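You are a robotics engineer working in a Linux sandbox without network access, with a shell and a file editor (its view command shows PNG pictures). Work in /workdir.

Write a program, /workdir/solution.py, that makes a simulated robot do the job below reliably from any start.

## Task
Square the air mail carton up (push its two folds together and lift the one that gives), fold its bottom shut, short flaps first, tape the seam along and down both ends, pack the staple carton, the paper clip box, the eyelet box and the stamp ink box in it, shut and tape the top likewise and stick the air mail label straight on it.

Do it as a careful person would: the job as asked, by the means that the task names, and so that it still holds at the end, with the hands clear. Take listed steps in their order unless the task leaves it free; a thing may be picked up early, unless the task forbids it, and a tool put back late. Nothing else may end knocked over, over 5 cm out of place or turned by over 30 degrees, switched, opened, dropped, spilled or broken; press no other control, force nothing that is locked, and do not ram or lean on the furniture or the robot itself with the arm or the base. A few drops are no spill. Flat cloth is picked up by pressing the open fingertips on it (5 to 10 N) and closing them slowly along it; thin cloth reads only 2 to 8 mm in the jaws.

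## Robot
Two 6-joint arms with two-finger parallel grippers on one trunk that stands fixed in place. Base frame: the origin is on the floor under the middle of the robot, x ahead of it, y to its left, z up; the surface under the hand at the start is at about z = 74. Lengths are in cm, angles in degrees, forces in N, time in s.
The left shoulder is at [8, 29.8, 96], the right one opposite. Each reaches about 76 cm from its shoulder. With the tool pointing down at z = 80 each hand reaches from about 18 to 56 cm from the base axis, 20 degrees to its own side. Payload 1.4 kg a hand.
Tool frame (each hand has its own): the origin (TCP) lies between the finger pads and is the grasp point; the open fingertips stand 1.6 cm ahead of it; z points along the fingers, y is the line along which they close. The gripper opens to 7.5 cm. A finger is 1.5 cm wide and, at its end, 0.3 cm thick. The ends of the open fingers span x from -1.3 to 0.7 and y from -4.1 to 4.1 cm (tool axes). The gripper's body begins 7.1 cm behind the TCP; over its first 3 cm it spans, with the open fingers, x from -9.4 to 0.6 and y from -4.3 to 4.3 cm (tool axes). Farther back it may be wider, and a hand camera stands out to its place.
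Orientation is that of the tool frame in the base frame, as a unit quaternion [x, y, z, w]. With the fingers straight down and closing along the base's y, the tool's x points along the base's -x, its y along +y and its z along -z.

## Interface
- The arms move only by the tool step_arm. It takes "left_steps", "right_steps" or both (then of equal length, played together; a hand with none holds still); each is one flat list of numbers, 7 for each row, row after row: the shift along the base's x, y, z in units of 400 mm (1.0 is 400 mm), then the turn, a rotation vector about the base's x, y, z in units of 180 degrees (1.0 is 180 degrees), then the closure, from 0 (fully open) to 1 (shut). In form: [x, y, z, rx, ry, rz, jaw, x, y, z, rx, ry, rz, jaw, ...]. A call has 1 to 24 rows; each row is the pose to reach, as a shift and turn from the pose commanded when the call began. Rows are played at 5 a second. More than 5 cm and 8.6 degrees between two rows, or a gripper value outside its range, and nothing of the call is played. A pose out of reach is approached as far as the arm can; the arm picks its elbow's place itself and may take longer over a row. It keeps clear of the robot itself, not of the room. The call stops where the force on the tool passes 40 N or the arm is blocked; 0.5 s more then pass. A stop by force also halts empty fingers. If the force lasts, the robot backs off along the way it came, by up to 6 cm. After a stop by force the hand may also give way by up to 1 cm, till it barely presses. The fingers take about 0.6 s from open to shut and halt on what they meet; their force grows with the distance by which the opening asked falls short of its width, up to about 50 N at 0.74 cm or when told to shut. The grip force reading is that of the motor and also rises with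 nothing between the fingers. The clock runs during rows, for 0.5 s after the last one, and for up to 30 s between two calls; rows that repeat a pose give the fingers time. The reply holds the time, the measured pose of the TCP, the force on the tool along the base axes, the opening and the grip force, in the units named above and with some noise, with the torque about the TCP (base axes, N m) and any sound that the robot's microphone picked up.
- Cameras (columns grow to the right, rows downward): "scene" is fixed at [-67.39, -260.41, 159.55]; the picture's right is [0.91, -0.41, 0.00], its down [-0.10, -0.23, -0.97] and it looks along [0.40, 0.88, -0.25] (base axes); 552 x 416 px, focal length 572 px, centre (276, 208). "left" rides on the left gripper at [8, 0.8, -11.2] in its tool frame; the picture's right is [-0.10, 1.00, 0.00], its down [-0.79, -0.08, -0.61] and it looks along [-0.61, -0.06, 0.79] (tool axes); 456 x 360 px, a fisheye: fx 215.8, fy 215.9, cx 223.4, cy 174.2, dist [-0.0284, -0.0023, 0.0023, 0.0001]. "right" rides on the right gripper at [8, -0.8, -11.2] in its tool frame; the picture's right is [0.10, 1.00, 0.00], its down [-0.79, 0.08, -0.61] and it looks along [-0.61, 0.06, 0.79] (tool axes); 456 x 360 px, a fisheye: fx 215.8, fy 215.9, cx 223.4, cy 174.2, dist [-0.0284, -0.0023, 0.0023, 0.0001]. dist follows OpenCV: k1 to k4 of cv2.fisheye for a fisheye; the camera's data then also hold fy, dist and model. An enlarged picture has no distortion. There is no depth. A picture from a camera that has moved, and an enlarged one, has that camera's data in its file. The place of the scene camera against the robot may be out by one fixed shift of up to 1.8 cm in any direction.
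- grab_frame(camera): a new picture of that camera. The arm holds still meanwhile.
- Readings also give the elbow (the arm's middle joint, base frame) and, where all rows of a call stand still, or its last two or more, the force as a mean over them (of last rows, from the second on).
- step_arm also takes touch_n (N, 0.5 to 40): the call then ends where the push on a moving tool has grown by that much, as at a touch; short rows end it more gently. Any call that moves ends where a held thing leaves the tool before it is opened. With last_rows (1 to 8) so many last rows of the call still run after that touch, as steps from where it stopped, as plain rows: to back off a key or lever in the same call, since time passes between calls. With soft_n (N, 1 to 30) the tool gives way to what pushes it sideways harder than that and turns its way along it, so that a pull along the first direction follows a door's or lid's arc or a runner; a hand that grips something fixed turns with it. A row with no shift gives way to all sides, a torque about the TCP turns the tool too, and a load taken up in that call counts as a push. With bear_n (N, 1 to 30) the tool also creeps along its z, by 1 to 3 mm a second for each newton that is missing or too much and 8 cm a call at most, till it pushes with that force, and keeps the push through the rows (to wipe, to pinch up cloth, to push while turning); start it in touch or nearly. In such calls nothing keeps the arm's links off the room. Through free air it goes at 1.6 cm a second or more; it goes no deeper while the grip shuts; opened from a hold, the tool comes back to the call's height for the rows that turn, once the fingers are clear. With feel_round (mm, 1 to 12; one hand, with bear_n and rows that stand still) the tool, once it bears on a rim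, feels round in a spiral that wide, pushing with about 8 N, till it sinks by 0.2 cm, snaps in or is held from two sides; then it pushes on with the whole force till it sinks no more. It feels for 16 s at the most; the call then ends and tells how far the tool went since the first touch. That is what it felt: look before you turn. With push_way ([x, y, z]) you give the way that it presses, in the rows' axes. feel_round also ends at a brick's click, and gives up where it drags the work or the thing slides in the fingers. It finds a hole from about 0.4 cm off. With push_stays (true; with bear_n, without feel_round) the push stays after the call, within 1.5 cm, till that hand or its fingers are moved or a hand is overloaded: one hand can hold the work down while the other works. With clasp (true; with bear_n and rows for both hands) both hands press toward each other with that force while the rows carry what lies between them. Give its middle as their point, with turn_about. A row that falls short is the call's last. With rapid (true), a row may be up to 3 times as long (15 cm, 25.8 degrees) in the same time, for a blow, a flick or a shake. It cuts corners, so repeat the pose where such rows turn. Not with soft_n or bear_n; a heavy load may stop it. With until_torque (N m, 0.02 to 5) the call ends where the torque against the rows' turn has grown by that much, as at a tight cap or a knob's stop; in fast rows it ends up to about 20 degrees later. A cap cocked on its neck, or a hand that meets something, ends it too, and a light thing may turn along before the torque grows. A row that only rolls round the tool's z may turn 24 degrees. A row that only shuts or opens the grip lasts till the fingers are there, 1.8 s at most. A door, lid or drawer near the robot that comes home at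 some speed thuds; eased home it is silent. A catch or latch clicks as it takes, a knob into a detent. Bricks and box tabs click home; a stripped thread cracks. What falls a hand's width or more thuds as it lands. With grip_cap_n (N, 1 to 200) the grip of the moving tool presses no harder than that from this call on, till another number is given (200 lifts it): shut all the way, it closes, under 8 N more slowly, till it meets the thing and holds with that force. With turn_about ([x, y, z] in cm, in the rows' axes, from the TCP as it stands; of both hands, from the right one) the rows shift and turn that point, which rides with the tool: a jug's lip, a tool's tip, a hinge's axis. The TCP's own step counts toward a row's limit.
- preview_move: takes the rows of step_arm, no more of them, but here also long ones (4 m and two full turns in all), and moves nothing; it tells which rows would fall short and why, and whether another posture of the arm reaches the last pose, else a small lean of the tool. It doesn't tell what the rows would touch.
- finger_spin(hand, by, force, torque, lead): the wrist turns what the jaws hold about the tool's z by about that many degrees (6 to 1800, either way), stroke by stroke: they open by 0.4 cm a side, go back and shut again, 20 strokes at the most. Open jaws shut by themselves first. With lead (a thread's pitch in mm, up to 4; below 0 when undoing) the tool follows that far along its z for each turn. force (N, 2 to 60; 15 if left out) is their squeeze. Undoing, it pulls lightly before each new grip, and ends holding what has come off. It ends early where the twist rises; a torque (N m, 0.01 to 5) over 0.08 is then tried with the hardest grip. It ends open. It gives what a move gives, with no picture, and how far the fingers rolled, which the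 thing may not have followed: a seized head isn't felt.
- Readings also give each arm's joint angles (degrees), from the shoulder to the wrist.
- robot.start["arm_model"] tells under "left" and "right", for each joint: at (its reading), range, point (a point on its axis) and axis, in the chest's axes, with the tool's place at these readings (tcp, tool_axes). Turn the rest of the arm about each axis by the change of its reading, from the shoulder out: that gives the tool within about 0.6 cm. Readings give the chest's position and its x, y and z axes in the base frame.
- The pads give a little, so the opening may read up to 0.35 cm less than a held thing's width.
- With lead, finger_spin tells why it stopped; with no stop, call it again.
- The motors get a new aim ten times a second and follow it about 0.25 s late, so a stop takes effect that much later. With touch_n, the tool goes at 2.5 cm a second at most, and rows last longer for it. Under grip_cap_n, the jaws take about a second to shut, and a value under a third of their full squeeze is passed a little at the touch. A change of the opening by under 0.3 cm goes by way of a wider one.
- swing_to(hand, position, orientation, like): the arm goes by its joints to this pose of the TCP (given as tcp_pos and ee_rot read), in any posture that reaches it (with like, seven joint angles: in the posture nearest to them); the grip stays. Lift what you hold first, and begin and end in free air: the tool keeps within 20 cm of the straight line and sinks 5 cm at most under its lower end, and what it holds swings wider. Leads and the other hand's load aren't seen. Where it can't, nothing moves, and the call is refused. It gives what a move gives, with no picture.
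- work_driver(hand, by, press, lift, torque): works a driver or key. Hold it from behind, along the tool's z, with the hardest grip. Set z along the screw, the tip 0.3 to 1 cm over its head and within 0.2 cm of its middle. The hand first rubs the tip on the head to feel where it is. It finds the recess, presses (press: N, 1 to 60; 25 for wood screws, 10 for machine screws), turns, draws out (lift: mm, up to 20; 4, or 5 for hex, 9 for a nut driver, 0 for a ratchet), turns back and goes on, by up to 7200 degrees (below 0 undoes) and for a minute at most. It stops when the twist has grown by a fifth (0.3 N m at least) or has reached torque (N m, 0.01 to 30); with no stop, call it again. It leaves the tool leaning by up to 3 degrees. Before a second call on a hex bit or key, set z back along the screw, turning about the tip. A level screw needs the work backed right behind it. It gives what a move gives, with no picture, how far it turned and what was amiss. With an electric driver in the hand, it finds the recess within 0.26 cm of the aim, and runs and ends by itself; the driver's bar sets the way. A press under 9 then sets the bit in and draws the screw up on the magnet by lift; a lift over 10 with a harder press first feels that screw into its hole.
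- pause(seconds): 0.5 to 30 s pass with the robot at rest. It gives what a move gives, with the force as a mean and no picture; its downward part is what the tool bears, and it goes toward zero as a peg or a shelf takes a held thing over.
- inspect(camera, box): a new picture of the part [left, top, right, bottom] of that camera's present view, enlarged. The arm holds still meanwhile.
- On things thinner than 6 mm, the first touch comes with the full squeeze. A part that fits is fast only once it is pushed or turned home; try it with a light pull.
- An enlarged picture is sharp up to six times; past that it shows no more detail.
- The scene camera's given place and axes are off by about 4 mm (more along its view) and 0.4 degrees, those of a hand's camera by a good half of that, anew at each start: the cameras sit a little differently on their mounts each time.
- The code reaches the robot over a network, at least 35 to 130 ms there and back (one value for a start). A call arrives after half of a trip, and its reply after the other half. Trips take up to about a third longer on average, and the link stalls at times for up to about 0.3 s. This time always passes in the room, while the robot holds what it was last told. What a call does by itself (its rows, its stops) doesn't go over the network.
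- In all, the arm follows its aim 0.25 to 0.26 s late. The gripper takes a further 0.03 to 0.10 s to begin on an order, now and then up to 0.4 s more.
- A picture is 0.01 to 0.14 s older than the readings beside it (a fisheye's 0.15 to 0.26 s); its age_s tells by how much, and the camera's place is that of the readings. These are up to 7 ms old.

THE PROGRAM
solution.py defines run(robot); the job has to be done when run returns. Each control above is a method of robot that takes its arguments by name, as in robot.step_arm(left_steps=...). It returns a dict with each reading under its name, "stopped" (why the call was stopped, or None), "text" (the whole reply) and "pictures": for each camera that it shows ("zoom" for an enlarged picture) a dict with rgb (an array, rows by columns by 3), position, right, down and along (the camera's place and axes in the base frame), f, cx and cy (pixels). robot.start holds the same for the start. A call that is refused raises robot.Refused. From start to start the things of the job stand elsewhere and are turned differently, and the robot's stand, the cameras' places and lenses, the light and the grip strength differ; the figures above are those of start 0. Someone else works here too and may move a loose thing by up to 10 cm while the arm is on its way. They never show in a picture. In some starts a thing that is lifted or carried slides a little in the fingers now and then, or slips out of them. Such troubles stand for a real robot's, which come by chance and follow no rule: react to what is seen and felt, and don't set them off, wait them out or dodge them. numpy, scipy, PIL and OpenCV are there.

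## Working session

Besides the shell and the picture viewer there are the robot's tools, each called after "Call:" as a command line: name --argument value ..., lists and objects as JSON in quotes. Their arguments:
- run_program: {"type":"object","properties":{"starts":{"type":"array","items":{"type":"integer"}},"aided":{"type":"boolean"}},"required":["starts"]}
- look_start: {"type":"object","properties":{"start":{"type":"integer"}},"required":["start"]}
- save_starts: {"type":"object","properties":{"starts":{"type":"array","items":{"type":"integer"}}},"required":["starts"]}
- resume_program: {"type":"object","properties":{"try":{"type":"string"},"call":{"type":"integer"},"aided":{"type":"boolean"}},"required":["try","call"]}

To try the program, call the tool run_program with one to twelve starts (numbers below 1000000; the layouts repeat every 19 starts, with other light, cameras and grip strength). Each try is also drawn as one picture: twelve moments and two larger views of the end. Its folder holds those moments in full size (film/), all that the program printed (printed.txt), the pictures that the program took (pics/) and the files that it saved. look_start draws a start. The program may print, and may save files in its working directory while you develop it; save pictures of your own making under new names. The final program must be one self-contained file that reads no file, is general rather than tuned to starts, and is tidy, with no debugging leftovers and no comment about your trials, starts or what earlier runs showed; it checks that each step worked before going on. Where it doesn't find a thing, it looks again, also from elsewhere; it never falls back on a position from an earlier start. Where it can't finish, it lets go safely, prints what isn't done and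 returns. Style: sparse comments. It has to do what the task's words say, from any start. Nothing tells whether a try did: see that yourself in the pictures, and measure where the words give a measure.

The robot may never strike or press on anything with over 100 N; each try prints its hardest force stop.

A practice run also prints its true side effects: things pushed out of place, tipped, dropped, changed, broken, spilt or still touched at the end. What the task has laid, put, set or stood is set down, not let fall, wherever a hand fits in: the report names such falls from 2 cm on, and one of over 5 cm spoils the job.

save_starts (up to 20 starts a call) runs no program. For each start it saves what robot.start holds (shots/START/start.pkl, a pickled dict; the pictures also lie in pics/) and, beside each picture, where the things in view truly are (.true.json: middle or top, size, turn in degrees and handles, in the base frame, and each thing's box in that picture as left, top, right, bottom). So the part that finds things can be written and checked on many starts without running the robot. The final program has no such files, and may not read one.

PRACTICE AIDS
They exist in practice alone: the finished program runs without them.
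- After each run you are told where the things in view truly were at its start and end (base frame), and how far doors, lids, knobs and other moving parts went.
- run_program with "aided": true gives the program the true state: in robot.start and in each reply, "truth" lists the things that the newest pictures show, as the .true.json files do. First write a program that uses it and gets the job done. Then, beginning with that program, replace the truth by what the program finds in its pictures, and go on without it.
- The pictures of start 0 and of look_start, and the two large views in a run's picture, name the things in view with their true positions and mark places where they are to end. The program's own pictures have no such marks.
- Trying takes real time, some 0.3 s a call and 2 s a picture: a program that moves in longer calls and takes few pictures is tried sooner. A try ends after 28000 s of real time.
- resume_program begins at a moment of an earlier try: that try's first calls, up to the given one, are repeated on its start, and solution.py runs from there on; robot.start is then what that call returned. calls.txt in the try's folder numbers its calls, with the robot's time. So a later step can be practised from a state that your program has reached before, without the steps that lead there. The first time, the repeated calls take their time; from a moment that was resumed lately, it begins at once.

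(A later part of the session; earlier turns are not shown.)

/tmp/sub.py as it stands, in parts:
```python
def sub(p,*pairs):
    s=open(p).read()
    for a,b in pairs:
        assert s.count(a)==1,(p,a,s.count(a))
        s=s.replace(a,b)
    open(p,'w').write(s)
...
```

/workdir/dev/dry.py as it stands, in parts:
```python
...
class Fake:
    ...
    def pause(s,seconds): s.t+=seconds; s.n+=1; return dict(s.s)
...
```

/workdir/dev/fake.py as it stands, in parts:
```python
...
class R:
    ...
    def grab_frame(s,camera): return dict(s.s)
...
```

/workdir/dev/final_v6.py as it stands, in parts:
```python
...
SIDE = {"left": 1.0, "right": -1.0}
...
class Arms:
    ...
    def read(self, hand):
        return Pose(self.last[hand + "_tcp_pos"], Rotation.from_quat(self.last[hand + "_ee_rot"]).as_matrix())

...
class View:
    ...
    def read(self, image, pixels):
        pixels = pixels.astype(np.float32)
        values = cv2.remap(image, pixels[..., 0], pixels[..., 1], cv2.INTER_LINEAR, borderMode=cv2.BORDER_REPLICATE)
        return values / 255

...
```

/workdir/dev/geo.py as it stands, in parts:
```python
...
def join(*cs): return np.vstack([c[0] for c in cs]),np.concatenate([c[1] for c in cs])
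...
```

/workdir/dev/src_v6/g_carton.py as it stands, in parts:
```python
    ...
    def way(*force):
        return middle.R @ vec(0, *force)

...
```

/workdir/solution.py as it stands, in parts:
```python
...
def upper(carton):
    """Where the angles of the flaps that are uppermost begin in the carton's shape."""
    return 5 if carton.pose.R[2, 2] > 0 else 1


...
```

View /workdir/runs/076_start266/film.png

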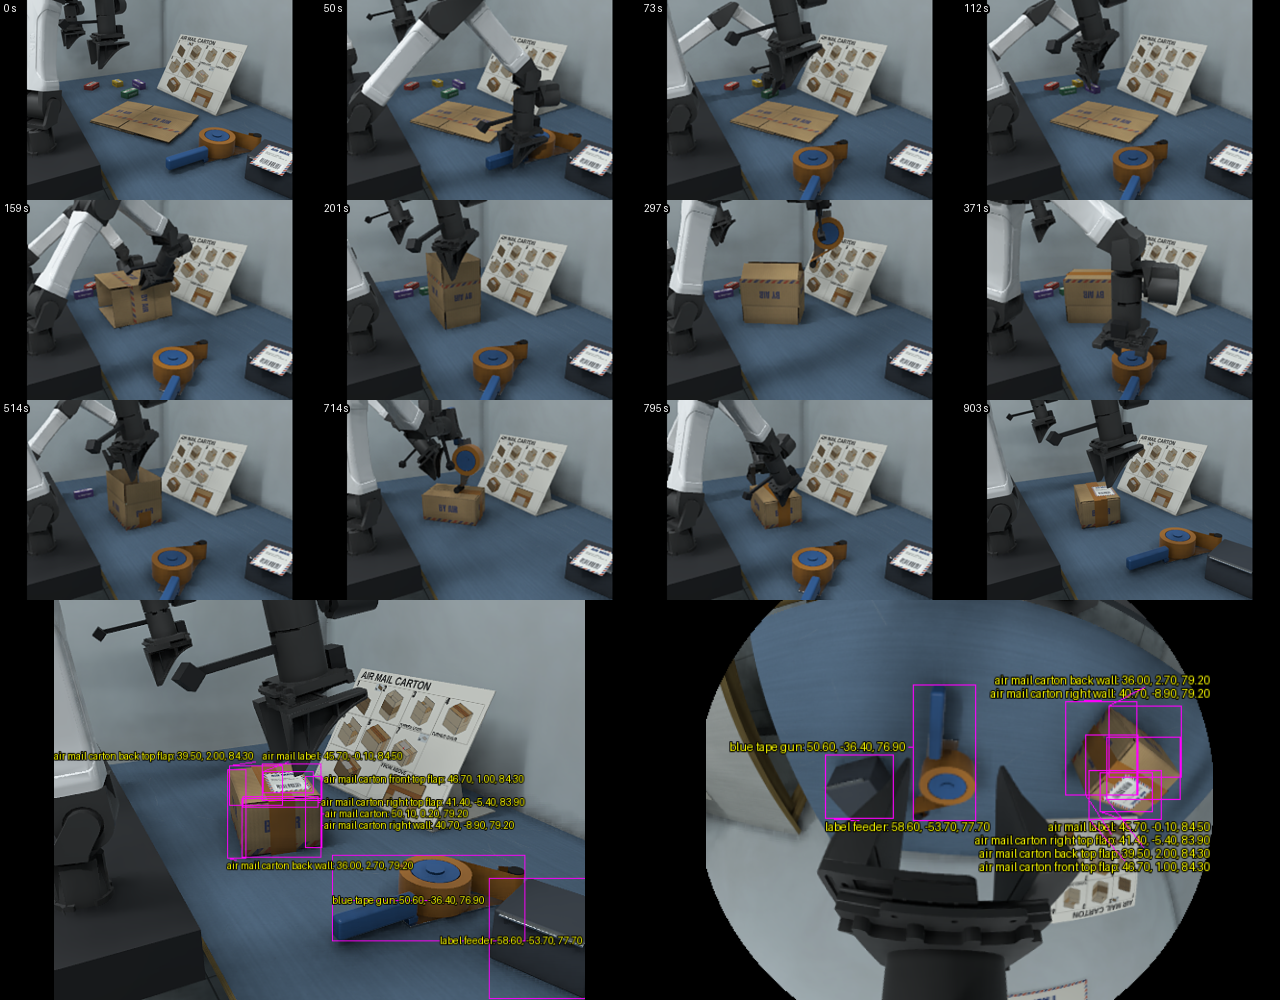

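```bash
cd /workdir && sed -n 1469,1610p solution.py; python3 - <<'E'
import glob
for d in sorted(glob.glob('/workdir/runs/07[236]_*')):
    L=[l.split() for l in open(d+'/calls.txt')]; t=[0]+[float(l[1]) for l in L]
    s=['g' if l[3][0]=='g' else l[3][0].upper()+'%.1f'%(t[i+1]-t[i]) for i,l in enumerate(L)]
    k=[i for i,x in enumerate(s) if x[0]=='P' and 4.4<float(x[1:])<4.9]
    if k: print(d[-12:],k[0],' '.join(s[k[0]-13:k[0]+9]))
E
```

```text
# ---------------------------------------------------------------- squaring and turning the carton

LOOSE = (3, 3, 0, 0, 0, 10, 15, *[5] * 8)
FLAT_RIM = np.vstack([beads((x, -17.8, 0.5), (x, 17.8, 0.5), 0.1, 9) for x in (-12.2, 12.2)])
FOLD_GAP = 19.4
TILTED = {h: rot(X, -40 * SIDE[h]) @ down() for h in HANDS}


def beside_fold(hand, middle, y, z):
    return middle @ tip(vec(0, SIDE[hand] * y, z), TILTED[hand])


def clasping(hand, middle, yaw, pitch, out=0.0):
    """The open fingertips on the carton's end wall."""
    return Pose(middle + SIDE[hand] * (10.9 + out) * flat(yaw + 90), facing(hand, yaw, pitch, 52, -90)) @ Pose((-0.7, 0, -1.6))


def clasp_pitch(point):
    return np.interp(point[0], (32, 42), (42, 26))


def work_room(bench, hand):
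    """The hand, as balls, wherever it goes low and far out while it opens and turns the carton."""
    starts = (bench.flat_spot + (0, 6, 9.9), bench.spot + (0, 0, 9.9), bench.spot + (-3, 0, 9.9))
    clasps = [(point, clasp_pitch(point)) for point in starts] + [(bench.spot + (2.5, 0, 7.6), clasp_pitch(starts[2]) + 90)]
    return np.vstack([arm_balls(hand, beside_fold(hand, Pose(bench.flat_spot), FOLD_GAP, 0))[14:]]
                     + [arm_balls(hand, clasping(hand, point, 0, pitch, 1.5), OPEN)[14:] for point, pitch in clasps])


def flat_middle(bench):
    """The middle of the flat carton on the table, with x toward its top flaps."""
    pose = bench.things["carton"].pose
    return Pose((*(pose @ (-7, -7, 0))[:2], TABLE), rot(Z, heading(pose.R[:, 2])))


def slide_flat(bench, goal):
    """One stroke with two fingertips on the flat carton, toward the goal and square to the robot."""
    def plan():
        start = flat_middle(bench)
        angle = np.clip(-heading(start.R[:, 0]), -42, 42)
        way = [Pose(start.p + min(2 * t, 1) * (goal - start.p), rot(Z, angle * t) @ start.R) for t in np.linspace(0, 1, 7)]
        for k in range(1, 7):
            while clear_of(placed(way[k], FLAT_RIM), bench.things["poster"].boxes()) < min(k / 3, 1.2):
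                way[k] = way[k].shifted(-0.5 * X)
        paths = {}
        for h in HANDS:
            points = [pose @ (start.R.T @ flat(90 - angle / 2) * 10.5 * SIDE[h] + 0.7 * Z) for pose in way]
            points = [points[0] + 6 * Z] + points
            leans = [facing(h, 0, pitch, 15, roll) for pitch, roll in ((75, 0), (62, 0), (88, 0), (100, 0), (90, 60), (50, 0))]
            R = bench.room.easiest(h, leans, lambda R: [tip(p, R) for p in points], but=("carton", "table"), opening=0)[0]
            paths[h] = [tip(p, R) for p in points]
        return paths, way[-1] @ start.inv()

    def dragging(path):
        return [(b, 2.5 * (b.p - a.p) / max(a.gap(b)[0], 0.15) - 4.5 * Z) for a, b in zip(path[1:], path[2:])]

    if not bench.hover("carton", lambda: {h: path[0] for h, path in plan()[0].items()}, 0):
        return
    paths, change = plan()
    if not bench.both(lambda h: [paths[h][1], (paths[h][1], -4.5 * Z)], speed=7, hold=1):
        bench.both(lambda h: dragging(paths[h]), speed=7, hold=1)
        bench.things["carton"] = bench.things["carton"].at(change @ bench.things["carton"].pose)
    bench.both(lambda h: [bench.arms.want[h], bench.arms.want[h].shifted(7 * Z)], speed=12)
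    if not bench.see("carton", bench.views()):
        bench.seek("carton")


def open_flat(bench):
    """Pushes the two folds together and lifts the right one up and over, far enough for the creases to give."""
    arms, jaws = bench.arms, {"left": 0, "right": 0.5}
    if not bench.hover("carton", lambda: {h: beside_fold(h, flat_middle(bench), FOLD_GAP, 8) for h in HANDS}, jaws):
        return
    middle = flat_middle(bench)

    def beside(h, y, z):
        return beside_fold(h, middle, y, z)

    def way(*force):
        return middle.R @ vec(0, *force)

    def here(h):
        return middle @ Pose((middle.inv() @ arms.pose(h).p) * (0, 1, 1) - 0.2 * X, TILTED[h])

    bench.both(lambda h: beside(h, FOLD_GAP, 2), speed=12)
    bench.both(lambda h: (beside(h, FOLD_GAP, 0.2), -2 * Z), speed=2.5, hold=1)
    low = {h: arms.tip(h)[2] - TABLE for h in HANDS}
    if max(low.values()) > 1.6:
        bench.both(lambda h: beside(h, FOLD_GAP, 9), speed=8)
        bench.flat_spot = bench.flat_spot + (-2, 0.5, 0)
        return
    bench.both(lambda h: (beside(h, 17.0, low[h]), way(-1.5 * SIDE[h], -0.5)), speed=2, hold=1)
    bench.both(lambda h: (here(h), way(-7 * SIDE[h], -3)), speed=2, hold=1)
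    arms.move(left=(here("left"), way(-9, -7)), right=(here("right"), way(10, -1)), speed=4, hold=1)
    left, right = here("left"), here("right")
    fold = vec(*(left @ TIP)[:2], TABLE + 0.4)
    span = np.linalg.norm(arms.tip("left") - arms.tip("right"))

    def corner(angle):
        return fold + way(-LENGTH - 14.2 * np.cos(np.radians(angle)), 14.2 * np.sin(np.radians(angle)))

    def push(angle, force, off, toward=None):
        return Pose(corner(angle) + off, right.R), force * unit(fold - corner(angle) if toward is None else toward)

    def given():
        return span - np.linalg.norm(arms.tip("left") - arms.tip("right")) > 1.3

    off = right.p - corner(2)
    arms.move(left=(left, way(-10, -7)), right=[push(a, f, off) for a, f in ((8, 13), (16, 15), (26, 15), (36, 14))],
              speed=4, hold=1)
    for force in (19, 23, 27):
        if not given():
            arms.move(left=(left, way(-0.7 * force, -9)), right=push(36, force, off), speed=4, hold=2)
    if not given() or arms.tip("right")[2] < TABLE + 3:
        bench.both(lambda h: [here(h), beside(h, FOLD_GAP, 2), beside(h, FOLD_GAP, 9)], speed=8)
        return
    off = -1.2 * right.R[:, 2]
    arms.move(left=(left, way(-6, -6)), right=push(45, 10, off), speed=4, opening={"right": 2.0}, hold=1)
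    arms.move(left=(left, way(-5, -5)), right=[push(a, 7, off) for a in (55, 65, 75, 85)] + [push(90, 11, off, way(0.45, -1))],
              speed=7)
    arms.go("left", [left.shifted(way(4, 1.5)), tip(fold + way(13, 10), rot(X, -25) @ down(0, 15))])
    arms.go("right", [push(a, 10, off, way(0.35, -1)) for a in np.linspace(95, 135, 6)], speed=6, hold=1)
    arms.wait(4)
    arms.go("right", [push(a, 0, off) for a in np.linspace(130, 75, 6)], speed=8)
    arms.shift("right", -4 * right.R[:, 2])
    bench.things["carton"] = CARTON.at(Pose(fold + way(-10.9, 7), middle.R @ LYING), [70] + [0] * 8)


def square_up(bench):
    for _ in range(4):
        for _ in range(7):
            middle = flat_middle(bench)
            if np.linalg.norm(middle.p - bench.flat_spot) < 1.3 and abs(heading(middle.R[:, 0])) < 4:
                break
            slide_flat(bench, bench.flat_spot)
        before = bench.things["carton"]
        open_flat(bench)
        bench.seek("carton", LOOSE, others=[before])
        if bench.things["carton"].shape[0] > 45:
            return
    raise Failed("the carton did not open")


072_start225 119 S2.3 g g S1.2 S1.7 S2.2 S2.0 S1.2 S3.7 S1.6 S2.6 S1.9 S3.2 P4.6 S3.2 S0.8 S3.0 g g S5.2 g g
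072_start236 77 S2.3 g g S1.3 S1.6 S2.2 S2.1 S1.2 S3.6 S1.6 S2.7 S1.8 S3.2 P4.6 S3.2 S0.8 S3.0 g g S5.2 g g
072_start237 128 S2.2 g g S1.2 S1.6 S2.2 S2.0 S1.2 S3.6 S1.5 S2.6 S1.8 S3.2 P4.5 S3.2 S0.8 S2.9 g g S5.2 g g
072_start238 106 S2.2 g g S1.2 S1.6 S2.2 S1.9 S1.2 S3.6 S1.5 S2.8 S1.8 S3.1 P4.6 S3.2 S0.7 S3.0 g g S5.1 g g
072_start239 124 S2.0 g g S1.4 S1.6 S2.3 S2.0 S1.2 S3.7 S1.6 S2.6 S1.8 S3.2 P4.8 S3.2 S0.8 S3.0 g g S5.2 g g
072_start240 107 S2.2 g g S1.2 S1.6 S2.2 S2.0 S1.1 S3.4 S1.6 S2.6 S1.8 S3.2 P4.6 S3.1 S0.8 S3.0 g g S5.2 g g
072_start241 91 S2.3 g g S1.3 S1.6 S2.2 S2.0 S1.3 S3.6 S1.6 S2.7 S1.8 S3.2 P4.6 S3.2 S0.9 S2.9 g g S5.2 g g
072_start242 105 S2.4 g g S1.3 S1.7 S2.2 S2.1 S1.2 S3.5 S1.7 S2.7 S1.8 S3.3 P4.6 S3.3 S0.8 S3.1 g g S5.2 g g
072_start243 105 S2.2 g g S1.2 S1.6 S2.2 S2.0 S1.1 S3.8 S1.5 S2.6 S1.8 S3.2 P4.5 S3.2 S0.8 S2.9 g g S5.2 g g
072_start244 120 S2.2 g g S1.2 S1.6 S2.2 S2.0 S1.1 S3.6 S1.6 S2.6 S2.0 S3.1 P4.6 S3.2 S0.7 S3.0 g g S5.1 g g
072_start245 121 S2.3 g g S1.2 S1.6 S2.2 S1.9 S1.2 S3.6 S1.6 S2.6 S1.7 S3.5 P4.5 S3.2 S0.8 S2.9 g g S5.2 g g
072_start246 119 S2.3 g g S1.3 S1.6 S2.2 S2.1 S1.2 S3.7 S1.6 S2.6 S1.8 S3.3 P4.6 S3.4 S0.9 S3.0 g g S5.2 g g
073_start247 99 S2.3 g g S1.3 S1.7 S2.2 S2.1 S1.2 S3.5 S1.7 S2.6 S1.9 S3.3 P4.6 S3.2 S0.9 S3.0 g g S5.3 g g
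073_start248 83 S2.1 g g S1.3 S1.6 S2.2 S2.0 S1.2 S3.4 S1.6 S2.6 S1.8 S3.2 P4.6 S3.2 S0.8 S3.0 g g S5.2 g g
073_start249 100 S2.2 g g S1.3 S1.5 S2.2 S2.0 S1.1 S3.6 S1.7 S2.6 S1.9 S3.2 P4.6 S3.1 S0.8 S2.9 g g S5.2 g g
073_start250 126 S2.4 g g S1.4 S1.5 S2.3 S2.0 S1.2 S3.6 S1.6 S2.6 S1.8 S3.2 P4.6 S3.2 S0.8 S2.9 g g S5.0 g g
073_start251 77 S2.3 g g S1.2 S1.7 S2.2 S2.0 S1.2 S3.5 S1.6 S2.8 S1.8 S3.2 P4.6 S3.2 S0.8 S3.0 g g S5.2 g g
073_start252 108 g g S1.3 S1.6 S1.7 P1.3 S2.2 S1.2 S3.4 S1.6 S2.6 S1.8 S3.2 P4.5 S3.2 S0.8 S3.0 P1.2 S1.0 P1.3 S1.0 g
073_start253 96 S2.2 g g S1.3 S1.6 S2.2 S2.1 S1.2 S3.8 S1.6 S2.7 S1.8 S3.2 P4.6 S3.3 S0.8 S3.0 g g S5.2 g g
073_start254 110 S2.3 g g S1.3 S1.6 S2.3 S2.0 S1.2 S3.7 S1.6 S2.7 S1.8 S3.2 P4.8 S3.2 S0.8 S3.0 g g S5.3 g g
073_start255 85 S2.3 g g S1.3 S1.7 S2.4 S2.0 S1.3 S3.6 S1.7 S2.7 S1.9 S3.2 P4.7 S3.2 S0.9 S3.0 g g S5.2 g g
073_start256 127 S2.4 g g S1.3 S1.6 S2.3 S2.0 S1.2 S3.5 S1.6 S2.7 S1.8 S3.2 P4.6 S3.4 S0.8 S3.0 g g S5.2 g g
073_start257 105 S2.3 g g S1.4 S1.6 S2.2 S2.1 S1.3 S3.6 S1.7 S2.7 S1.9 S3.2 P4.7 S3.2 S0.8 S3.1 g g S5.2 g g
073_start258 105 S2.1 g g S1.6 S1.6 S2.2 S2.0 S1.1 S3.4 S1.6 S2.6 S1.8 S3.2 P4.5 S3.2 S0.9 S2.9 g g S5.1 g g
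076_start263 113 S2.2 g g S1.3 S1.6 S2.1 S2.0 S1.2 S3.6 S1.5 S2.6 S1.8 S3.2 P4.5 S3.2 S0.8 S2.9 g g S5.2 g g
076_start264 121 S2.3 g g S1.3 S1.7 S2.2 S2.0 S1.3 S3.6 S1.7 S2.7 S1.8 S3.3 P4.6 S3.2 S0.8 S3.1 g g S5.2 g g
076_start265 137 S2.2 g g S1.2 S1.6 S2.2 S1.9 S1.2 S3.6 S1.6 S2.6 S1.8 S3.1 P4.6 S3.2 S0.8 S3.1 g g S5.2 g g
076_start266 111 g g S1.2 S1.6 S1.7 P1.2 S2.2 S1.2 S3.4 S1.6 S2.5 S1.8 S3.2 P4.6 S3.2 S0.7 S2.9 P1.3 S1.0 P1.2 S1.0 g
076_start267 81 S2.0 g g S1.3 S1.5 S2.2 S2.0 S1.1 S3.4 S1.6 S2.5 S1.8 S3.1 P4.6 S3.1 S0.8 S2.9 g g S5.1 g g
076_start268 99 S2.3 g g S1.2 S1.5 S2.2 S2.0 S1.1 S3.6 S1.6 S2.5 S1.8 S3.2 P4.5 S3.2 S0.8 S2.9 g g S5.1 g g
076_start269 124 S2.2 g g S1.2 S1.6 S2.1 S2.0 S1.2 S3.5 S1.6 S2.6 S1.7 S3.2 P4.5 S3.1 S0.8 S2.9 g g S5.1 g g
076_start270 77 S2.2 g g S1.2 S1.6 S2.2 S1.9 S1.2 S3.6 S1.5 S2.7 S1.8 S3.1 P4.6 S3.2 S0.7 S2.9 g g S5.2 g g
076_start271 115 S2.3 g g S1.3 S1.6 S2.2 S2.0 S1.2 S3.8 S1.6 S2.6 S1.9 S3.2 P4.6 S3.2 S0.8 S3.0 g g S5.2 g g
076_start272 106 S2.1 g g S1.2 S1.6 S2.2 S2.0 S1.2 S3.6 S1.6 S2.6 S1.7 S3.3 P4.5 S3.2 S0.9 S3.0 g g S5.2 g g
076_start273 98 S2.2 g g S1.2 S1.5 S2.2 S2.0 S1.2 S3.6 S1.5 S2.6 S1.8 S3.2 P4.6 S3.2 S0.8 S2.9 g g S5.1 g g
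076_start274 85 S2.3 g g S1.3 S1.7 S2.4 S2.0 S1.3 S3.7 S1.7 S2.7 S1.8 S3.3 P4.6 S3.3 S0.9 S3.0 g g S5.3 g g
```

```bash
cd /workdir && cat mk.sh && cat src/z_dev.py | head -90 && cat dev/r10.py | head -40 && cat src/y_run.py src/zz_main.py && sed -n 150,214p solution.py
```

```text
#!/bin/bash
# usage: mk.sh files...  -> solution.py = src/[a-y]*.py + dev aids + the files
cd /workdir; cat src/[a-y]*.py src/z_dev.py "$@" > solution.py; python3 -m py_compile solution.py && echo built


# ---------------------------------------------------------------- development aids
import os, pickle, time, json, sys, traceback
np.set_printoptions(precision=2, suppress=True, linewidth=200)
LOG = open("log.txt", "a", buffering=1)
START = int(os.getcwd().split("start")[-1].split("_")[0]) if "start" in os.getcwd() else -1
BENCH = [None]


def log(*a):
    print(*[round(float(x), 2) if isinstance(x, (float, np.floating)) else x for x in a], file=LOG)


def fmt(v, n=1):
    return "(" + " ".join("%.*f" % (n, x) for x in np.ravel(v)) + ")"


def caller():
    f = sys._getframe(2)
    while f.f_code.co_name in ("both", "go", "shift", "grip", "move", "_play", "call", "wait", "<lambda>", "<listcomp>", "spy_move", "travel", "follow", "<genexpr>", "<dictcomp>", "views", "view", "look_from", "seek", "hover"): f = f.f_back
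    return "%s:%d" % (f.f_code.co_name, f.f_lineno - f.f_code.co_firstlineno)


class Spy:
    def __init__(self, robot):
        self.r, self.start, self.Refused, self.n, self.truth, self.fresh, self.t = robot, robot.start, robot.Refused, 0, {}, {}, 0
        self.note(robot.start)

    def note(self, r):
        if r.get("truth"):
            self.fresh = {t["name"].replace("air mail carton ", ""): t for t in r["truth"]}
            self.truth.update(self.fresh)
        self.t = r.get("time_s", self.t)

    def __getattr__(self, name):
        f = getattr(self.r, name)

        def call(**k):
            self.n += 1
            r = f(**k)
            self.note(r)
            if r.get("stopped") and "as much as was asked" not in r["stopped"]:
                log("   [%d] STOP %s" % (self.n, str(r["stopped"])[:150]))
            for line in r["text"].split("\n"):
                if line and not line.startswith(("left_", "right_", "time_s", "chest", "left joints", "right joints", "taken", "stopped", "stops so far")) and "times; it has" not in line:
                    log("   [%d] %s" % (self.n, line[:200]))
            return r
        return call


Arms.force = lambda self, hand: np.array(self.last.get(hand + "_mean force", self.last[hand + "_force"]))


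def state(A, tag="", hands=HANDS):
    s = "[%d] %s" % (A.robot.n, tag)
    for h in hands:
        p = A.pose(h)
        e, r = p.p - A.want[h].p, rotvec(p.R @ A.want[h].R.T)
        s += " | %s %s e%s%s F%s w%.1f" % (h[0], fmt(A.tip(h)), fmt(e), " r" + fmt(r, 0) if np.abs(r).max() > 2.5 else "", fmt(A.force(h), 0), A.width(h))
    log(s + "  " + angles(A))


def angles(A):
    skip = ("back wall", "right wall")
    return " ".join("%s=%.0f" % ("".join(w[0] for w in n.split()[:2]), t["now"]) for n, t in sorted(A.robot.fresh.items()) if abs(t.get("now", 0)) > 4 and n not in skip)


_move = Arms.move
def spy_move(self, left=None, right=None, **k):
    why = _move(self, left, right, **k)
    f = sys._getframe(1)
    state(self, ("~" if "travel" in (f.f_code.co_name, f.f_back.f_code.co_name) else "") + caller(), [h for h, p in zip(HANDS, (left, right)) if p is not None])
    if caller().split(":")[0] in SNAPS and SCENE[0] and os.path.exists("/workdir/dev/snap_%d" % START):
        snap(middle_of(BENCH[0].things["carton"]) + 5 * Z, SNAPS[caller().split(":")[0]], caller().split(":")[0])
    return why
Arms.move = spy_move


def true_pose(A, name, thing):
    T = A.robot.fresh
    if name == "carton":
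        mine, seen = [], []
        names = [w + s for w in ("front", "left", "back", "right") for s in (" wall", " bottom flap", " top flap")]
        A_ = A.robot.truth
        if "left wall" not in A_: return None
        shape = [A_["left wall"]["now"]] + [A_.get(w + s, {}).get("now", 0) for s in (" bottom flap", " top flap") for w in ("front", "left", "back", "right")]
        for n, b in zip(names, carton_boxes(shape)):
            if n in T and "centre" in T[n]: mine.append(b[:, 3]); seen.append(T[n]["centre"])
        if len(mine) < 4: return None
def gun_state(b, tag):
    t = b.arms.robot.fresh.get("blue tape gun"); g = b.things.get("gun"); l = b.arms.robot.fresh.get("air mail label")
    log("   GUN", tag, t and {k: t[k] for k in t if k in ("centre", "yaw", "tilt")}, "room %.1f" % gun_grip(b, GUN_GRIPS, [g.pose])[1], "label", l and l["centre"])
def run(robot):
    global drag
    try:
        spy = Spy(robot); b = Bench(spy); SCENE[0] = robot.start["pictures"]["scene"]; BENCH[0] = b
        b.survey(); choose_spots(b); b.room.travel(**HOME); b.gun_park = parking_place(b)
        plain = drag
        def drag(bench, hand, name, way, opening, press):
            gun_state(b, "BEFORE press %d" % press); top, pull = way(bench, name); log("   GUN PULL", fmt(pull))
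            r = plain(bench, hand, name, way, opening, press); b.seek("gun"); gun_state(b, "AFTER %s" % r); return r
        lab = b.things["label"].pose; hd = heading(lab.R[:, 0]); inward = flat(hd)
        handle = lab @ vec(-5.6, -1, 0); trap = Pose((*handle[:2], GUN_HEIGHT), rot(Z, hd + 90)) @ Pose((22.6, -3.15, 0))
        obs = b.room.obstacles(("gun", "table")); before = trap.shifted(-7 * inward)
        log("   GUN TRAP", fmt(trap.p), hd + 90, "clear", clear_of(placed(before, GUN_BALLS), obs), clear_of(placed(trap, GUN_BALLS), obs), "grip", gun_grip(b, GUN_GRIPS, [before])[1], gun_grip(b, GUN_GRIPS, [trap])[1])
        if START == 242:
            move_gun(b, before)
            def into(bench, name):
                pull = (trap @ ROLL - b.things["gun"].pose @ ROLL) * (1, 1, 0)
                return b.things["gun"].pose @ ROLL + 2.5 * Z - 2.1 * unit(pull), pull
            drag(b, "right", "gun", into, 0.0, 6.5)
        else:
            b.gun_home = b.things["gun"].pose
            if START == 243: move_gun(b, b.gun_park)
            if START == 262: move_gun(b, turning_place(b)); turn_gun_over(b)
            pull = {243: vec(-3, 7, 0), 248: vec(-3.5, 0, 0), 262: vec(-3, 6, 0)}[START]
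            def into(bench, name): return b.things["gun"].pose @ b.things["gun"].middle + 2.5 * Z - 2.1 * unit(pull), pull
            drag(b, "right", "gun", into, 0.0, 6.5)
        put_gun_back(b); gun_state(b, "END")
    except Exception:
        log(traceback.format_exc())


# ---------------------------------------------------------------- the job

def put_gun_back(bench):
    if bench.gun_home:
        move_gun(bench, bench.gun_home)
    bench.room.travel(**HOME)


def put_held_back(bench):
    for name, thing in list(bench.carried.items()):
        hand, width = ("right", HANDLE) if name == "gun" else ("left", thing.shape[1])
        set_down(bench, hand, name, thing.pose, bench.grips[hand], 11, width, min(width + 3, OPEN))


STEPS = (("find the things", Bench.survey), ("make room", make_room), ("square the carton up", square_up),
         ("turn its bottom up", stand_on_top), ("fold the bottom shut", fold_shut), ("tape the bottom", tape_shut),
         ("stand the carton on its bottom", stand_on_bottom), ("pack the boxes", pack_boxes), ("fold the top shut", fold_shut),
         ("tape the top", tape_shut), ("stick the label on", stick_label), ("put the tape gun back", put_gun_back))


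def run(robot):
    bench = Bench(robot)
    for done, (_, step) in enumerate(STEPS):
        try:
            step(bench)
        except Exception as trouble:
            print(f"Stopped: {trouble}. Not done: " + ", ".join(words for words, _ in STEPS[done:]) + ".")
            for tidy in (put_held_back, put_gun_back):
                    tidy(bench)
            return
    print("The carton is packed, taped and labelled.")

def margin(hand, pose):
    """How many degrees the pose keeps from the nearest joint stop or from full stretch."""
    q, spare = joints(hand, pose)
    room = np.minimum(q - LIMITS[:, 0], LIMITS[:, 1] - q)
    room[4] -= 8
    return min(room.min(), 8 * spare)


def twist(place, axis, about):
    """The shift and turn of a point for one degree round an axis through a place."""
    return np.r_[np.radians(np.cross(axis, about - place)), axis]


class Flaws:
    """How far an arm truly is from its readings: joint offsets, its base's shift and tilt, its camera's seat."""

    SPREAD = vec(0.6, 1.0, 0.8, 2.4, 0.9, 2.4, 0.45, 0.5, 0.4, 0.3, 0.5, 0.2, 0.2, 0.25, 0.3, 0.3, 0.3)

    def __init__(self, hand, values=np.zeros(17)):
        self.hand, self.values = hand, values
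        self.foot = vec(6, 30 * SIDE[hand], 96)
        usual, places, axes = chain(hand, joints(hand, Pose((38, 22 * SIDE[hand], 84), down()))[0])
        turns = [(p, a) for p, a in zip(places, axes)] + [(self.foot, X), (self.foot, Y)]
        self.made_up = np.array([twist(p, a, usual.p)[:3] for p, a in turns])
        tilt = vec(*values[9:11] + (-0.25 * SIDE[hand], -0.9), 0)
        shift = values[6:9] + (0, 0.4 * SIDE[hand], 0.15) - np.r_[values[:6], tilt[:2]] @ self.made_up
        self.base = Pose(self.foot + shift, turn(tilt)) @ Pose(-self.foot)
        self.seat = Pose(values[11:14], turn(values[14:]))

    def offsets(self, q):
        pose, places, axes = chain(self.hand, q)
        weight = np.einsum("ij,ij->i", axes, np.cross(pose @ (-3.5, 0, -11) - places, -0.1 * Z))
        return self.values[:6] + weight * (0, 0, 0, 0.45, 1.0, 1.0) + (0, 0.7, 0, 0, 0, 0)

    def true(self, read):
        q = joints(self.hand, read)[0]
        return self.base @ chain(self.hand, q + self.offsets(q))[0]

    def levers(self, tool, camera):
        """How each of the values shifts and turns the camera."""
        _, places, axes = chain(self.hand, joints(self.hand, tool)[0])
        turns = [(p, a) for p, a in zip(places, axes)] + [(self.foot, X), (self.foot, Y)]
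        turns = np.array([twist(p, a, camera.p) for p, a in turns]) - np.pad(self.made_up, ((0, 0), (0, 3)))
        return np.vstack([turns[:6], np.eye(3, 6), turns[6:], np.kron(np.eye(2), camera.R.T)]).T

    def command(self, pose, forces, trail):
        """The command under which the soft arm stands at the pose and exerts these (force, tool point) pairs.

        The trail is dragged behind the joints, to tell which way friction acts. At a joint's stop the first
        pair's point keeps its place and the orientation gives way."""
        pose, point = self.base.inv() @ pose, forces[0][1]
        q = joints(self.hand, pose)[0]
        reached, places, axes = chain(self.hand, q)
        torques = sum(np.einsum("ij,ij->i", axes, np.cross((pose @ at - places) / 100, force)) for force, at in forces)
        q = q - self.offsets(q) + np.degrees(torques / STIFFNESS)
        trail[:] = np.clip(trail, q - 0.5, q + 0.5)
        q = q + 2 * FRICTION * (q - trail)
        goal = chain(self.hand, q)[0] @ point + pose @ point - reached @ point
        for _ in range(10):
            q = np.clip(q, *LIMITS.T)
            reached, places, axes = chain(self.hand, q)
            miss = goal - reached @ point
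            if np.linalg.norm(miss) < 0.02:
                break
```

```bash
cd /workdir && cat > solution.py <<'E'
def run(robot):
    print(robot.start["text"])
    print(robot.pause(seconds=0.7)["text"])
    robot.grab_frame(camera="left")
    robot.grab_frame(camera="right")
E
```

```text
(no output)
```

Call:
resume_program --try "076_start266" --call 103

```text
start 266: the program ran to its end; ended at 148 s after 3 calls; force stops 1, the hardest at 40 N; side effects: none; picture: runs/077_start266/film.png
truly, at the start (base frame, cm): air mail carton middle [40.4, 1.4, 74.2], turned -58.0 degrees; staple carton middle [49.0, 23.6, 75.5], turned -156.0 degrees; air mail carton inside top [36.6, -1.0, 81.3], turned -58.0 degrees; paper clip box middle [36.1, 44.4, 75.2], turned -136.0 degrees; eyelet box middle [49.4, 41.7, 75.4], turned 97.0 degrees; stamp ink box middle [58.1, 33.5, 75.7], turned -85.0 degrees; air mail label middle [56.2, -54.6, 81.5], turned -69.0 degrees; air mail carton left bottom flap middle [31.6, 0.0, 74.8], turned to 0.0 degrees (shut 90.0, open 0.0); air mail carton front bottom flap middle [33.1, -3.2, 74.2], turned to 0.0 degrees (shut 90.0, open 0.0); air mail carton back bottom flap middle [40.5, -15.0, 75.1], turned to 0.0 degrees (shut 90.0, open 0.0); air mail carton left wall middle [38.6, 4.4, 74.8], turned to 2.0 degrees (shut 90.0, open 0.0); air mail carton right bottom flap middle [42.7, -17.8, 74.4], turned to -0.0 degrees (shut 90.0, open 0.0); air mail carton back wall middle [47.8, -10.5, 75.1], turned to 178.0 degrees (shut 90.0, open 0.0); air mail carton right wall middle [49.7, -13.5, 74.4], turned to 2.0 degrees (shut 90.0, open 0.0); air mail carton left top flap middle [45.6, 8.7, 74.8],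 turned to 0.0 degrees (shut 90.0, open 0.0); air mail carton front top flap middle [47.8, 5.9, 74.2], turned to 0.0 degrees (shut 90.0, open 0.0)
truly, at the end (base frame, cm): air mail carton middle [43.4, 4.2, 74.2], turned -90.0 degrees; staple carton middle [41.1, 32.7, 75.5], turned -176.0 degrees; air mail carton inside top [38.9, 4.2, 81.3], turned -90.0 degrees; paper clip box middle [36.1, 44.4, 75.2], turned -136.0 degrees; eyelet box middle [49.4, 41.7, 75.4], turned 97.0 degrees; stamp ink box middle [29.3, 32.8, 75.7], turned -173.0 degrees; air mail label middle [56.2, -54.6, 81.5], turned -69.0 degrees; air mail carton left wall middle [43.4, 7.7, 74.8], turned to 2.0 degrees (shut 90.0, open 0.0); air mail carton right wall middle [43.4, -13.4, 74.4], turned to 2.0 degrees (shut 90.0, open 0.0); air mail carton right bottom flap middle [35.1, -13.3, 74.4], turned to -0.0 degrees (shut 90.0, open 0.0); air mail carton left bottom flap middle [35.1, 7.7, 74.8], turned to 0.0 degrees (shut 90.0, open 0.0); air mail carton left top flap middle [51.6, 7.7, 74.8], turned to 0.0 degrees (shut 90.0, open 0.0); air mail carton back wall middle [43.4, -9.8, 75.1], turned to 178.0 degrees (shut 90.0, open 0.0); air mail carton right top flap middle [51.6, -13.3, 74.4], turned to 0.0 degrees (shut 90.0, open 0.0); air mail carton back bottom flap middle [34.7, -9.8, 75.1], turned to 0.0 degrees (shut 90.0, open 0.0); air mail carton front bottom flap middle [34.7, 4.2, 74.2], turned to 0.1 degrees (shut 90.0, open 0.0)
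truly, parts that move: air mail carton left bottom flap turns from 90 (shut) to 0 (open) degrees: 0 at the start, 0 to 0 on the way, 0 at the end; air mail carton front bottom flap turns from 90 (shut) to 0 (open) degrees: 0 at the start, 0 to 0.1 on the way, 0.1 at the end; air mail carton back bottom flap turns from 90 (shut) to 0 (open) degrees: 0 at the start, 0 to 0 on the way, 0 at the end; air mail carton left wall turns from 90 (shut) to 0 (open) degrees: 2 at the start, 2 to 2 on the way, 2 at the end; air mail carton right bottom flap turns from 90 (shut) to 0 (open) degrees: -0 at the start, -0 to -0 on the way, -0 at the end; air mail carton back wall turns from 90 (shut) to 0 (open) degrees: 178 at the start, 178 to 178 on the way, 178 at the end; air mail carton right wall turns from 90 (shut) to 0 (open) degrees: 2 at the start, 2 to 2 on the way, 2 at the end; air mail carton left top flap turns from 90 (shut) to 0 (open) degrees: 0 at the start, 0 to 0 on the way, 0 at the end
time_s: 146.8
left_tcp_pos: [43.47, 16.14, 75.44]
left_ee_rot: [-0.002, 0.94, -0.342, -0.011]
left_force: [-0.3, 0.3, 0.4]
left_wrist_torque: [0.0, -0.04, 0.03]
left_gripper_width: 0.0
left_grasp_force: 38.2
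left_joint angles: [4.3, 52.6, 0.0, 92.1, 33.0, 50.0, 5.4]
left_elbow: [28.92, 28.3, 112.0]
right_tcp_pos: [43.06, -21.71, 75.6]
right_ee_rot: [0.013, 0.942, 0.335, 0.001]
right_force: [0.0, 0.2, -0.3]
right_wrist_torque: [-0.02, -0.02, -0.01]
right_gripper_width: 0.59
right_grasp_force: 0.0
right_joint angles: [-3.3, 51.3, 0.0, 93.6, 36.9, 50.8, -2.3]
right_elbow: [28.59, -31.32, 112.51]
left joints allow a turn about the tool's z of: [130.0, -110.0]
right joints allow a turn about the tool's z of: [120.0, -120.0]
chest position: [0.01, 0.0, 96.0]
chest axes: [[1.0, 0.0, 0.0], [0.0, 1.0, 0.0], [0.0, 0.0, 1.0]]
stops so far: 1, the hardest at 40 N
stopped in row 6 (right hand): the force on the tool passed its limit at 40 N (the readings are from after the stop); the commanded pose is now the measured one
time_s: 148.0
left_tcp_pos: [43.48, 16.16, 75.44]
left_ee_rot: [-0.003, 0.94, -0.342, -0.011]
left_force: [0.0, 0.8, -0.4]
left_mean force: [-0.03, -0.12, -0.03]
left_wrist_torque: [0.05, 0.01, 0.01]
left_gripper_width: 0.0
left_grasp_force: 38.9
left_joint angles: [4.3, 52.6, 0.0, 92.1, 33.0, 50.0, 5.4]
left_elbow: [28.92, 28.3, 112.0]
right_tcp_pos: [43.07, -21.72, 75.6]
right_ee_rot: [0.013, 0.942, 0.335, 0.001]
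right_force: [0.1, -0.3, 0.0]
right_mean force: [-0.2, -0.02, -0.02]
right_wrist_torque: [-0.03, -0.01, 0.01]
right_gripper_width: 0.59
right_grasp_force: 0.0
right_joint angles: [-3.3, 51.3, 0.0, 93.6, 36.9, 50.8, -2.2]
right_elbow: [28.59, -31.32, 112.51]
chest position: [0.01, 0.0, 96.0]
chest axes: [[1.0, 0.0, 0.0], [0.0, 1.0, 0.0], [0.0, 0.0, 1.0]]
stops so far: 1, the hardest at 40 N
```

```bash
cd /workdir && cp dev/final_v6.py solution.py && ls runs | tail -2 && ls runs/077*/pics
```

```text
076_start274
077_start266
126_left.json
126_left.png
127_right.json
127_right.png
```

```bash
cd /workdir && python3 - <<'E'
exec(open('/tmp/sub.py').read())
sub('src/g_carton.py',("way(-1.5 * SIDE[h], -0.5)), speed=2, hold=1)","way(-1.5 * SIDE[h], -0.5)), speed=1, hold=1)"))
E
./final.sh && diff dev/final_v6.py solution.py; cp solution.py dev/final_v7.py
```

```text
built final
1559c1559
<     bench.both(lambda h: (beside(h, 17.0, low[h]), way(-1.5 * SIDE[h], -0.5)), speed=2, hold=1)
---
>     bench.both(lambda h: (beside(h, 17.0, low[h]), way(-1.5 * SIDE[h], -0.5)), speed=1, hold=1)
```

Call:
run_program --starts '[275,276,277,278,279,280,281,282,283,284,285,286]'

```text
start 275: the program ran to its end; ended at 926 s after 505 calls; force stops 0; side effects: none; picture: runs/078_start275/film.png
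truly, at the start (base frame, cm): air mail carton middle [47.9, 2.1, 74.2], turned -77.0 degrees; staple carton middle [45.9, 19.0, 75.5], turned 29.0 degrees; air mail carton inside top [43.5, 1.1, 81.3], turned -77.0 degrees; paper clip box middle [61.3, 25.3, 75.2], turned -172.0 degrees; eyelet box middle [73.9, 23.0, 75.4], turned 3.0 degrees; stamp ink box middle [49.0, 47.8, 75.7], turned 71.0 degrees; air mail label middle [76.5, -45.4, 81.5], turned -125.0 degrees; air mail carton front bottom flap middle [39.5, 0.1, 74.2], turned to 0.0 degrees (shut 90.0, open 0.0); air mail carton left bottom flap middle [39.0, 3.6, 74.8], turned to 0.0 degrees (shut 90.0, open 0.0); air mail carton back bottom flap middle [42.8, -13.5, 75.1], turned to 0.0 degrees (shut 90.0, open 0.0); air mail carton right bottom flap middle [43.9, -16.8, 74.4], turned to -0.0 degrees (shut 90.0, open 0.0); air mail carton left wall middle [47.1, 5.5, 74.8], turned to 2.0 degrees (shut 90.0, open 0.0); air mail carton back wall middle [51.1, -11.5, 75.1], turned to 178.0 degrees (shut 90.0, open 0.0); air mail carton right wall middle [52.0, -14.9, 74.4], turned to 2.0 degrees (shut 90.0, open 0.0); air mail carton left top flap middle [55.1, 7.5, 74.8], turned to 0.0 degrees (shut 90.0, open 0.0); air mail carton back top flap middle [59.5, -9.5, 75.1], turned to 0.0 degrees (shut 90.0, open 0.0)
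truly, at the end (base frame, cm): air mail carton middle [51.2, 0.6, 79.2], turned -102.0 degrees; air mail label middle [46.6, 0.8, 84.5], turned -13.0 degrees; blue tape gun middle [52.2, -40.6, 76.9], turned 0.0 degrees; air mail carton left top flap middle [45.8, 8.7, 83.8], turned to 92.4 degrees (shut 90.0, open 0.0); air mail carton left wall middle [46.4, 12.3, 79.2], turned to 87.3 degrees (shut 90.0, open 0.0); air mail carton right wall middle [41.9, -8.6, 79.2], turned to 87.3 degrees (shut 90.0, open 0.0); air mail carton right top flap middle [42.5, -5.1, 83.9], turned to 90.1 degrees (shut 90.0, open 0.0); air mail carton back top flap middle [40.6, 2.3, 84.3], turned to 90.0 degrees (shut 90.0, open 0.0); air mail carton back wall middle [37.1, 3.0, 79.2], turned to 92.7 degrees (shut 90.0, open 0.0); air mail carton front top flap middle [47.7, 1.4, 84.3], turned to 90.3 degrees (shut 90.0, open 0.0)
truly, parts that move: air mail carton front bottom flap turns from 90 (shut) to 0 (open) degrees: 0 at the start, 0 to 90.4 on the way, 90 at the end; air mail carton left bottom flap turns from 90 (shut) to 0 (open) degrees: 0 at the start, 0 to 151.4 on the way, 89.7 at the end; air mail carton back bottom flap turns from 90 (shut) to 0 (open) degrees: 0 at the start, 0 to 90.4 on the way, 90 at the end; air mail carton right bottom flap turns from 90 (shut) to 0 (open) degrees: -0 at the start, -0 to 152.3 on the way, 89.7 at the end; air mail carton left wall turns from 90 (shut) to 0 (open) degrees: 2 at the start, 2 to 135 on the way, 87.3 at the end; air mail carton back wall turns from 90 (shut) to 0 (open) degrees: 178 at the start, 45 to 178 on the way, 92.7 at the end; air mail carton right wall turns from 90 (shut) to 0 (open) degrees: 2 at the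 start, 2 to 135 on the way, 87.3 at the end; air mail carton left top flap turns from 90 (shut) to 0 (open) degrees: 0 at the start, 0 to 154.7 on the way, 92.4 at the end
The carton is packed, taped and labelled.

start 276: the program ran to its end; ended at 1047 s after 577 calls; force stops 0; side effects: none; picture: runs/078_start276/film.png
truly, at the start (base frame, cm): air mail carton middle [48.7, 8.9, 74.2], turned -88.0 degrees; staple carton middle [39.1, 47.4, 75.5], turned 79.0 degrees; air mail carton inside top [44.2, 8.7, 81.3], turned -88.0 degrees; paper clip box middle [68.4, 43.1, 75.2], turned 77.0 degrees; eyelet box middle [53.2, 24.2, 75.4], turned 16.0 degrees; stamp ink box middle [54.7, 52.5, 75.7], turned -79.0 degrees; air mail label middle [63.5, -40.0, 81.5], turned -90.0 degrees; air mail carton back bottom flap middle [40.6, -5.4, 75.1], turned to 0.0 degrees (shut 90.0, open 0.0); air mail carton right bottom flap middle [41.1, -8.9, 74.4], turned to -0.0 degrees (shut 90.0, open 0.0); air mail carton front bottom flap middle [40.1, 8.6, 74.2], turned to 0.0 degrees (shut 90.0, open 0.0); air mail carton left bottom flap middle [40.3, 12.1, 74.8], turned to 0.0 degrees (shut 90.0, open 0.0); air mail carton back wall middle [49.2, -5.1, 75.1], turned to 178.0 degrees (shut 90.0, open 0.0); air mail carton right wall middle [49.3, -8.6, 74.4], turned to 2.0 degrees (shut 90.0, open 0.0); air mail carton left wall middle [48.6, 12.4, 74.8], turned to 2.0 degrees (shut 90.0, open 0.0); air mail carton back top flap middle [57.8, -4.8, 75.1], turned to 0.0 degrees (shut 90.0, open 0.0); blue tape gun middle [49.9, -26.6, 76.9], turned 10.0 degrees
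truly, at the end (base frame, cm): air mail carton middle [51.5, 0.7, 79.2], turned -102.0 degrees; air mail label middle [47.6, 1.3, 84.5], turned -12.0 degrees; blue tape gun middle [49.8, -26.5, 76.9], turned 10.0 degrees; air mail carton left top flap middle [46.1, 8.8, 83.9], turned to 90.0 degrees (shut 90.0, open 0.0); air mail carton left wall middle [46.7, 12.4, 79.2], turned to 87.3 degrees (shut 90.0, open 0.0); air mail carton right wall middle [42.1, -8.5, 79.2], turned to 87.3 degrees (shut 90.0, open 0.0); air mail carton right top flap middle [42.7, -5.0, 83.9], turned to 89.9 degrees (shut 90.0, open 0.0); air mail carton back top flap middle [40.8, 2.4, 84.3], turned to 89.9 degrees (shut 90.0, open 0.0); air mail carton back wall middle [37.3, 3.2, 79.2], turned to 92.7 degrees (shut 90.0, open 0.0); air mail carton front top flap middle [48.0, 1.5, 84.3], turned to 90.3 degrees (shut 90.0, open 0.0); label feeder middle [66.1, -40.0, 77.7], turned -90.0 degrees; air mail carton back bottom flap middle [40.8, 2.4, 74.2], turned to 90.0 degrees (shut 90.0, open 0.0)
truly, parts that move: air mail carton back bottom flap turns from 90 (shut) to 0 (open) degrees: 0 at the start, 0 to 90.4 on the way, 90 at the end; air mail carton right bottom flap turns from 90 (shut) to 0 (open) degrees: -0 at the start, -0 to 153.9 on the way, 89.7 at the end; air mail carton front bottom flap turns from 90 (shut) to 0 (open) degrees: 0 at the start, 0 to 90.4 on the way, 90 at the end; air mail carton left bottom flap turns from 90 (shut) to 0 (open) degrees: 0 at the start, 0 to 150.5 on the way, 89.7 at the end; air mail carton back wall turns from 90 (shut) to 0 (open) degrees: 178 at the start, 45 to 178 on the way, 92.7 at the end; air mail carton right wall turns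 from 90 (shut) to 0 (open) degrees: 2 at the start, 2 to 135 on the way, 87.3 at the end; air mail carton left wall turns from 90 (shut) to 0 (open) degrees: 2 at the start, 2 to 135 on the way, 87.3 at the end; air mail carton back top flap turns from 90 (shut) to 0 (open) degrees: 0 at the start, -11.3 to 90.4 on the way, 89.9 at the end
The carton is packed, taped and labelled.

start 277: the program ran to its end; ended at 900 s after 470 calls; force stops 0; side effects: none; picture: runs/078_start277/film.png
truly, at the start (base frame, cm): staple carton middle [47.4, 2.3, 75.5], turned -126.0 degrees; air mail carton inside top [25.5, 2.0, 81.3], turned -90.0 degrees; paper clip box middle [47.0, 25.0, 75.2], turned -135.0 degrees; eyelet box middle [40.4, 40.7, 75.4], turned -15.0 degrees; stamp ink box middle [51.2, 14.0, 75.7], turned 94.0 degrees; air mail label middle [43.5, -50.0, 81.5], turned -90.0 degrees; air mail carton back wall middle [30.0, -12.0, 75.1], turned to 178.0 degrees (shut 90.0, open 0.0); air mail carton right wall middle [30.0, -15.5, 74.4], turned to 2.0 degrees (shut 90.0, open 0.0); air mail carton back top flap middle [38.6, -12.0, 75.1], turned to 0.0 degrees (shut 90.0, open 0.0); air mail carton back bottom flap middle [21.4, -12.0, 75.1], turned to 0.0 degrees (shut 90.0, open 0.0); air mail carton right bottom flap middle [21.8, -15.5, 74.4], turned to -0.0 degrees (shut 90.0, open 0.0); air mail carton front top flap middle [38.6, 2.0, 74.2], turned to 0.0 degrees (shut 90.0, open 0.0); air mail carton left wall middle [30.0, 5.5, 74.8], turned to 2.0 degrees (shut 90.0, open 0.0); air mail carton front bottom flap middle [21.4, 2.0, 74.2], turned to 0.0 degrees (shut 90.0, open 0.0); air mail carton left top flap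 middle [38.2, 5.5, 74.8], turned to 0.0 degrees (shut 90.0, open 0.0); air mail carton left bottom flap middle [21.8, 5.5, 74.8], turned to 0.0 degrees (shut 90.0, open 0.0)
truly, at the end (base frame, cm): air mail carton middle [50.0, 0.7, 79.2], turned -102.0 degrees; air mail label middle [45.8, 0.7, 84.5], turned -12.0 degrees; blue tape gun middle [30.0, -36.7, 76.9], turned 10.0 degrees; label feeder middle [46.1, -50.0, 77.7], turned -90.0 degrees; air mail carton left top flap middle [44.6, 8.9, 83.8], turned to 92.6 degrees (shut 90.0, open 0.0); air mail carton left wall middle [45.2, 12.4, 79.2], turned to 87.5 degrees (shut 90.0, open 0.0); air mail carton right wall middle [40.7, -8.5, 79.2], turned to 87.5 degrees (shut 90.0, open 0.0); air mail carton right top flap middle [41.3, -5.0, 83.9], turned to 90.6 degrees (shut 90.0, open 0.0); air mail carton back top flap middle [39.4, 2.4, 84.3], turned to 90.0 degrees (shut 90.0, open 0.0); air mail carton back wall middle [35.9, 3.2, 79.2], turned to 92.5 degrees (shut 90.0, open 0.0); air mail carton front top flap middle [46.6, 1.5, 84.3], turned to 90.3 degrees (shut 90.0, open 0.0); air mail carton back bottom flap middle [39.4, 2.4, 74.2], turned to 90.0 degrees (shut 90.0, open 0.0)
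truly, parts that move: air mail carton back wall turns from 90 (shut) to 0 (open) degrees: 178 at the start, 45 to 178 on the way, 92.5 at the end; air mail carton right wall turns from 90 (shut) to 0 (open) degrees: 2 at the start, 2 to 135 on the way, 87.5 at the end; air mail carton back top flap turns from 90 (shut) to 0 (open) degrees: 0 at the start, -10.4 to 90.4 on the way, 90 at the end; air mail carton back bottom flap turns from 90 (shut) to 0 (open) degrees: 0 at the start, 0 to 90.4 on the way, 90 at the end; air mail carton right bottom flap turns from 90 (shut) to 0 (open) degrees: -0 at the start, -0 to 152 on the way, 89.7 at the end; air mail carton front top flap turns from 90 (shut) to 0 (open) degrees: 0 at the start, -8.4 to 90.4 on the way, 90.3 at the end; air mail carton left wall turns from 90 (shut) to 0 (open) degrees: 2 at the start, 2 to 135 on the way, 87.5 at the end; air mail carton front bottom flap turns from 90 (shut) to 0 (open) degrees: 0 at the start, 0 to 90.4 on the way, 90 at the end
The carton is packed, taped and labelled.

start 278: the program ran to its end; ended at 951 s after 495 calls; force stops 0; side effects: none; picture: runs/078_start278/film.png
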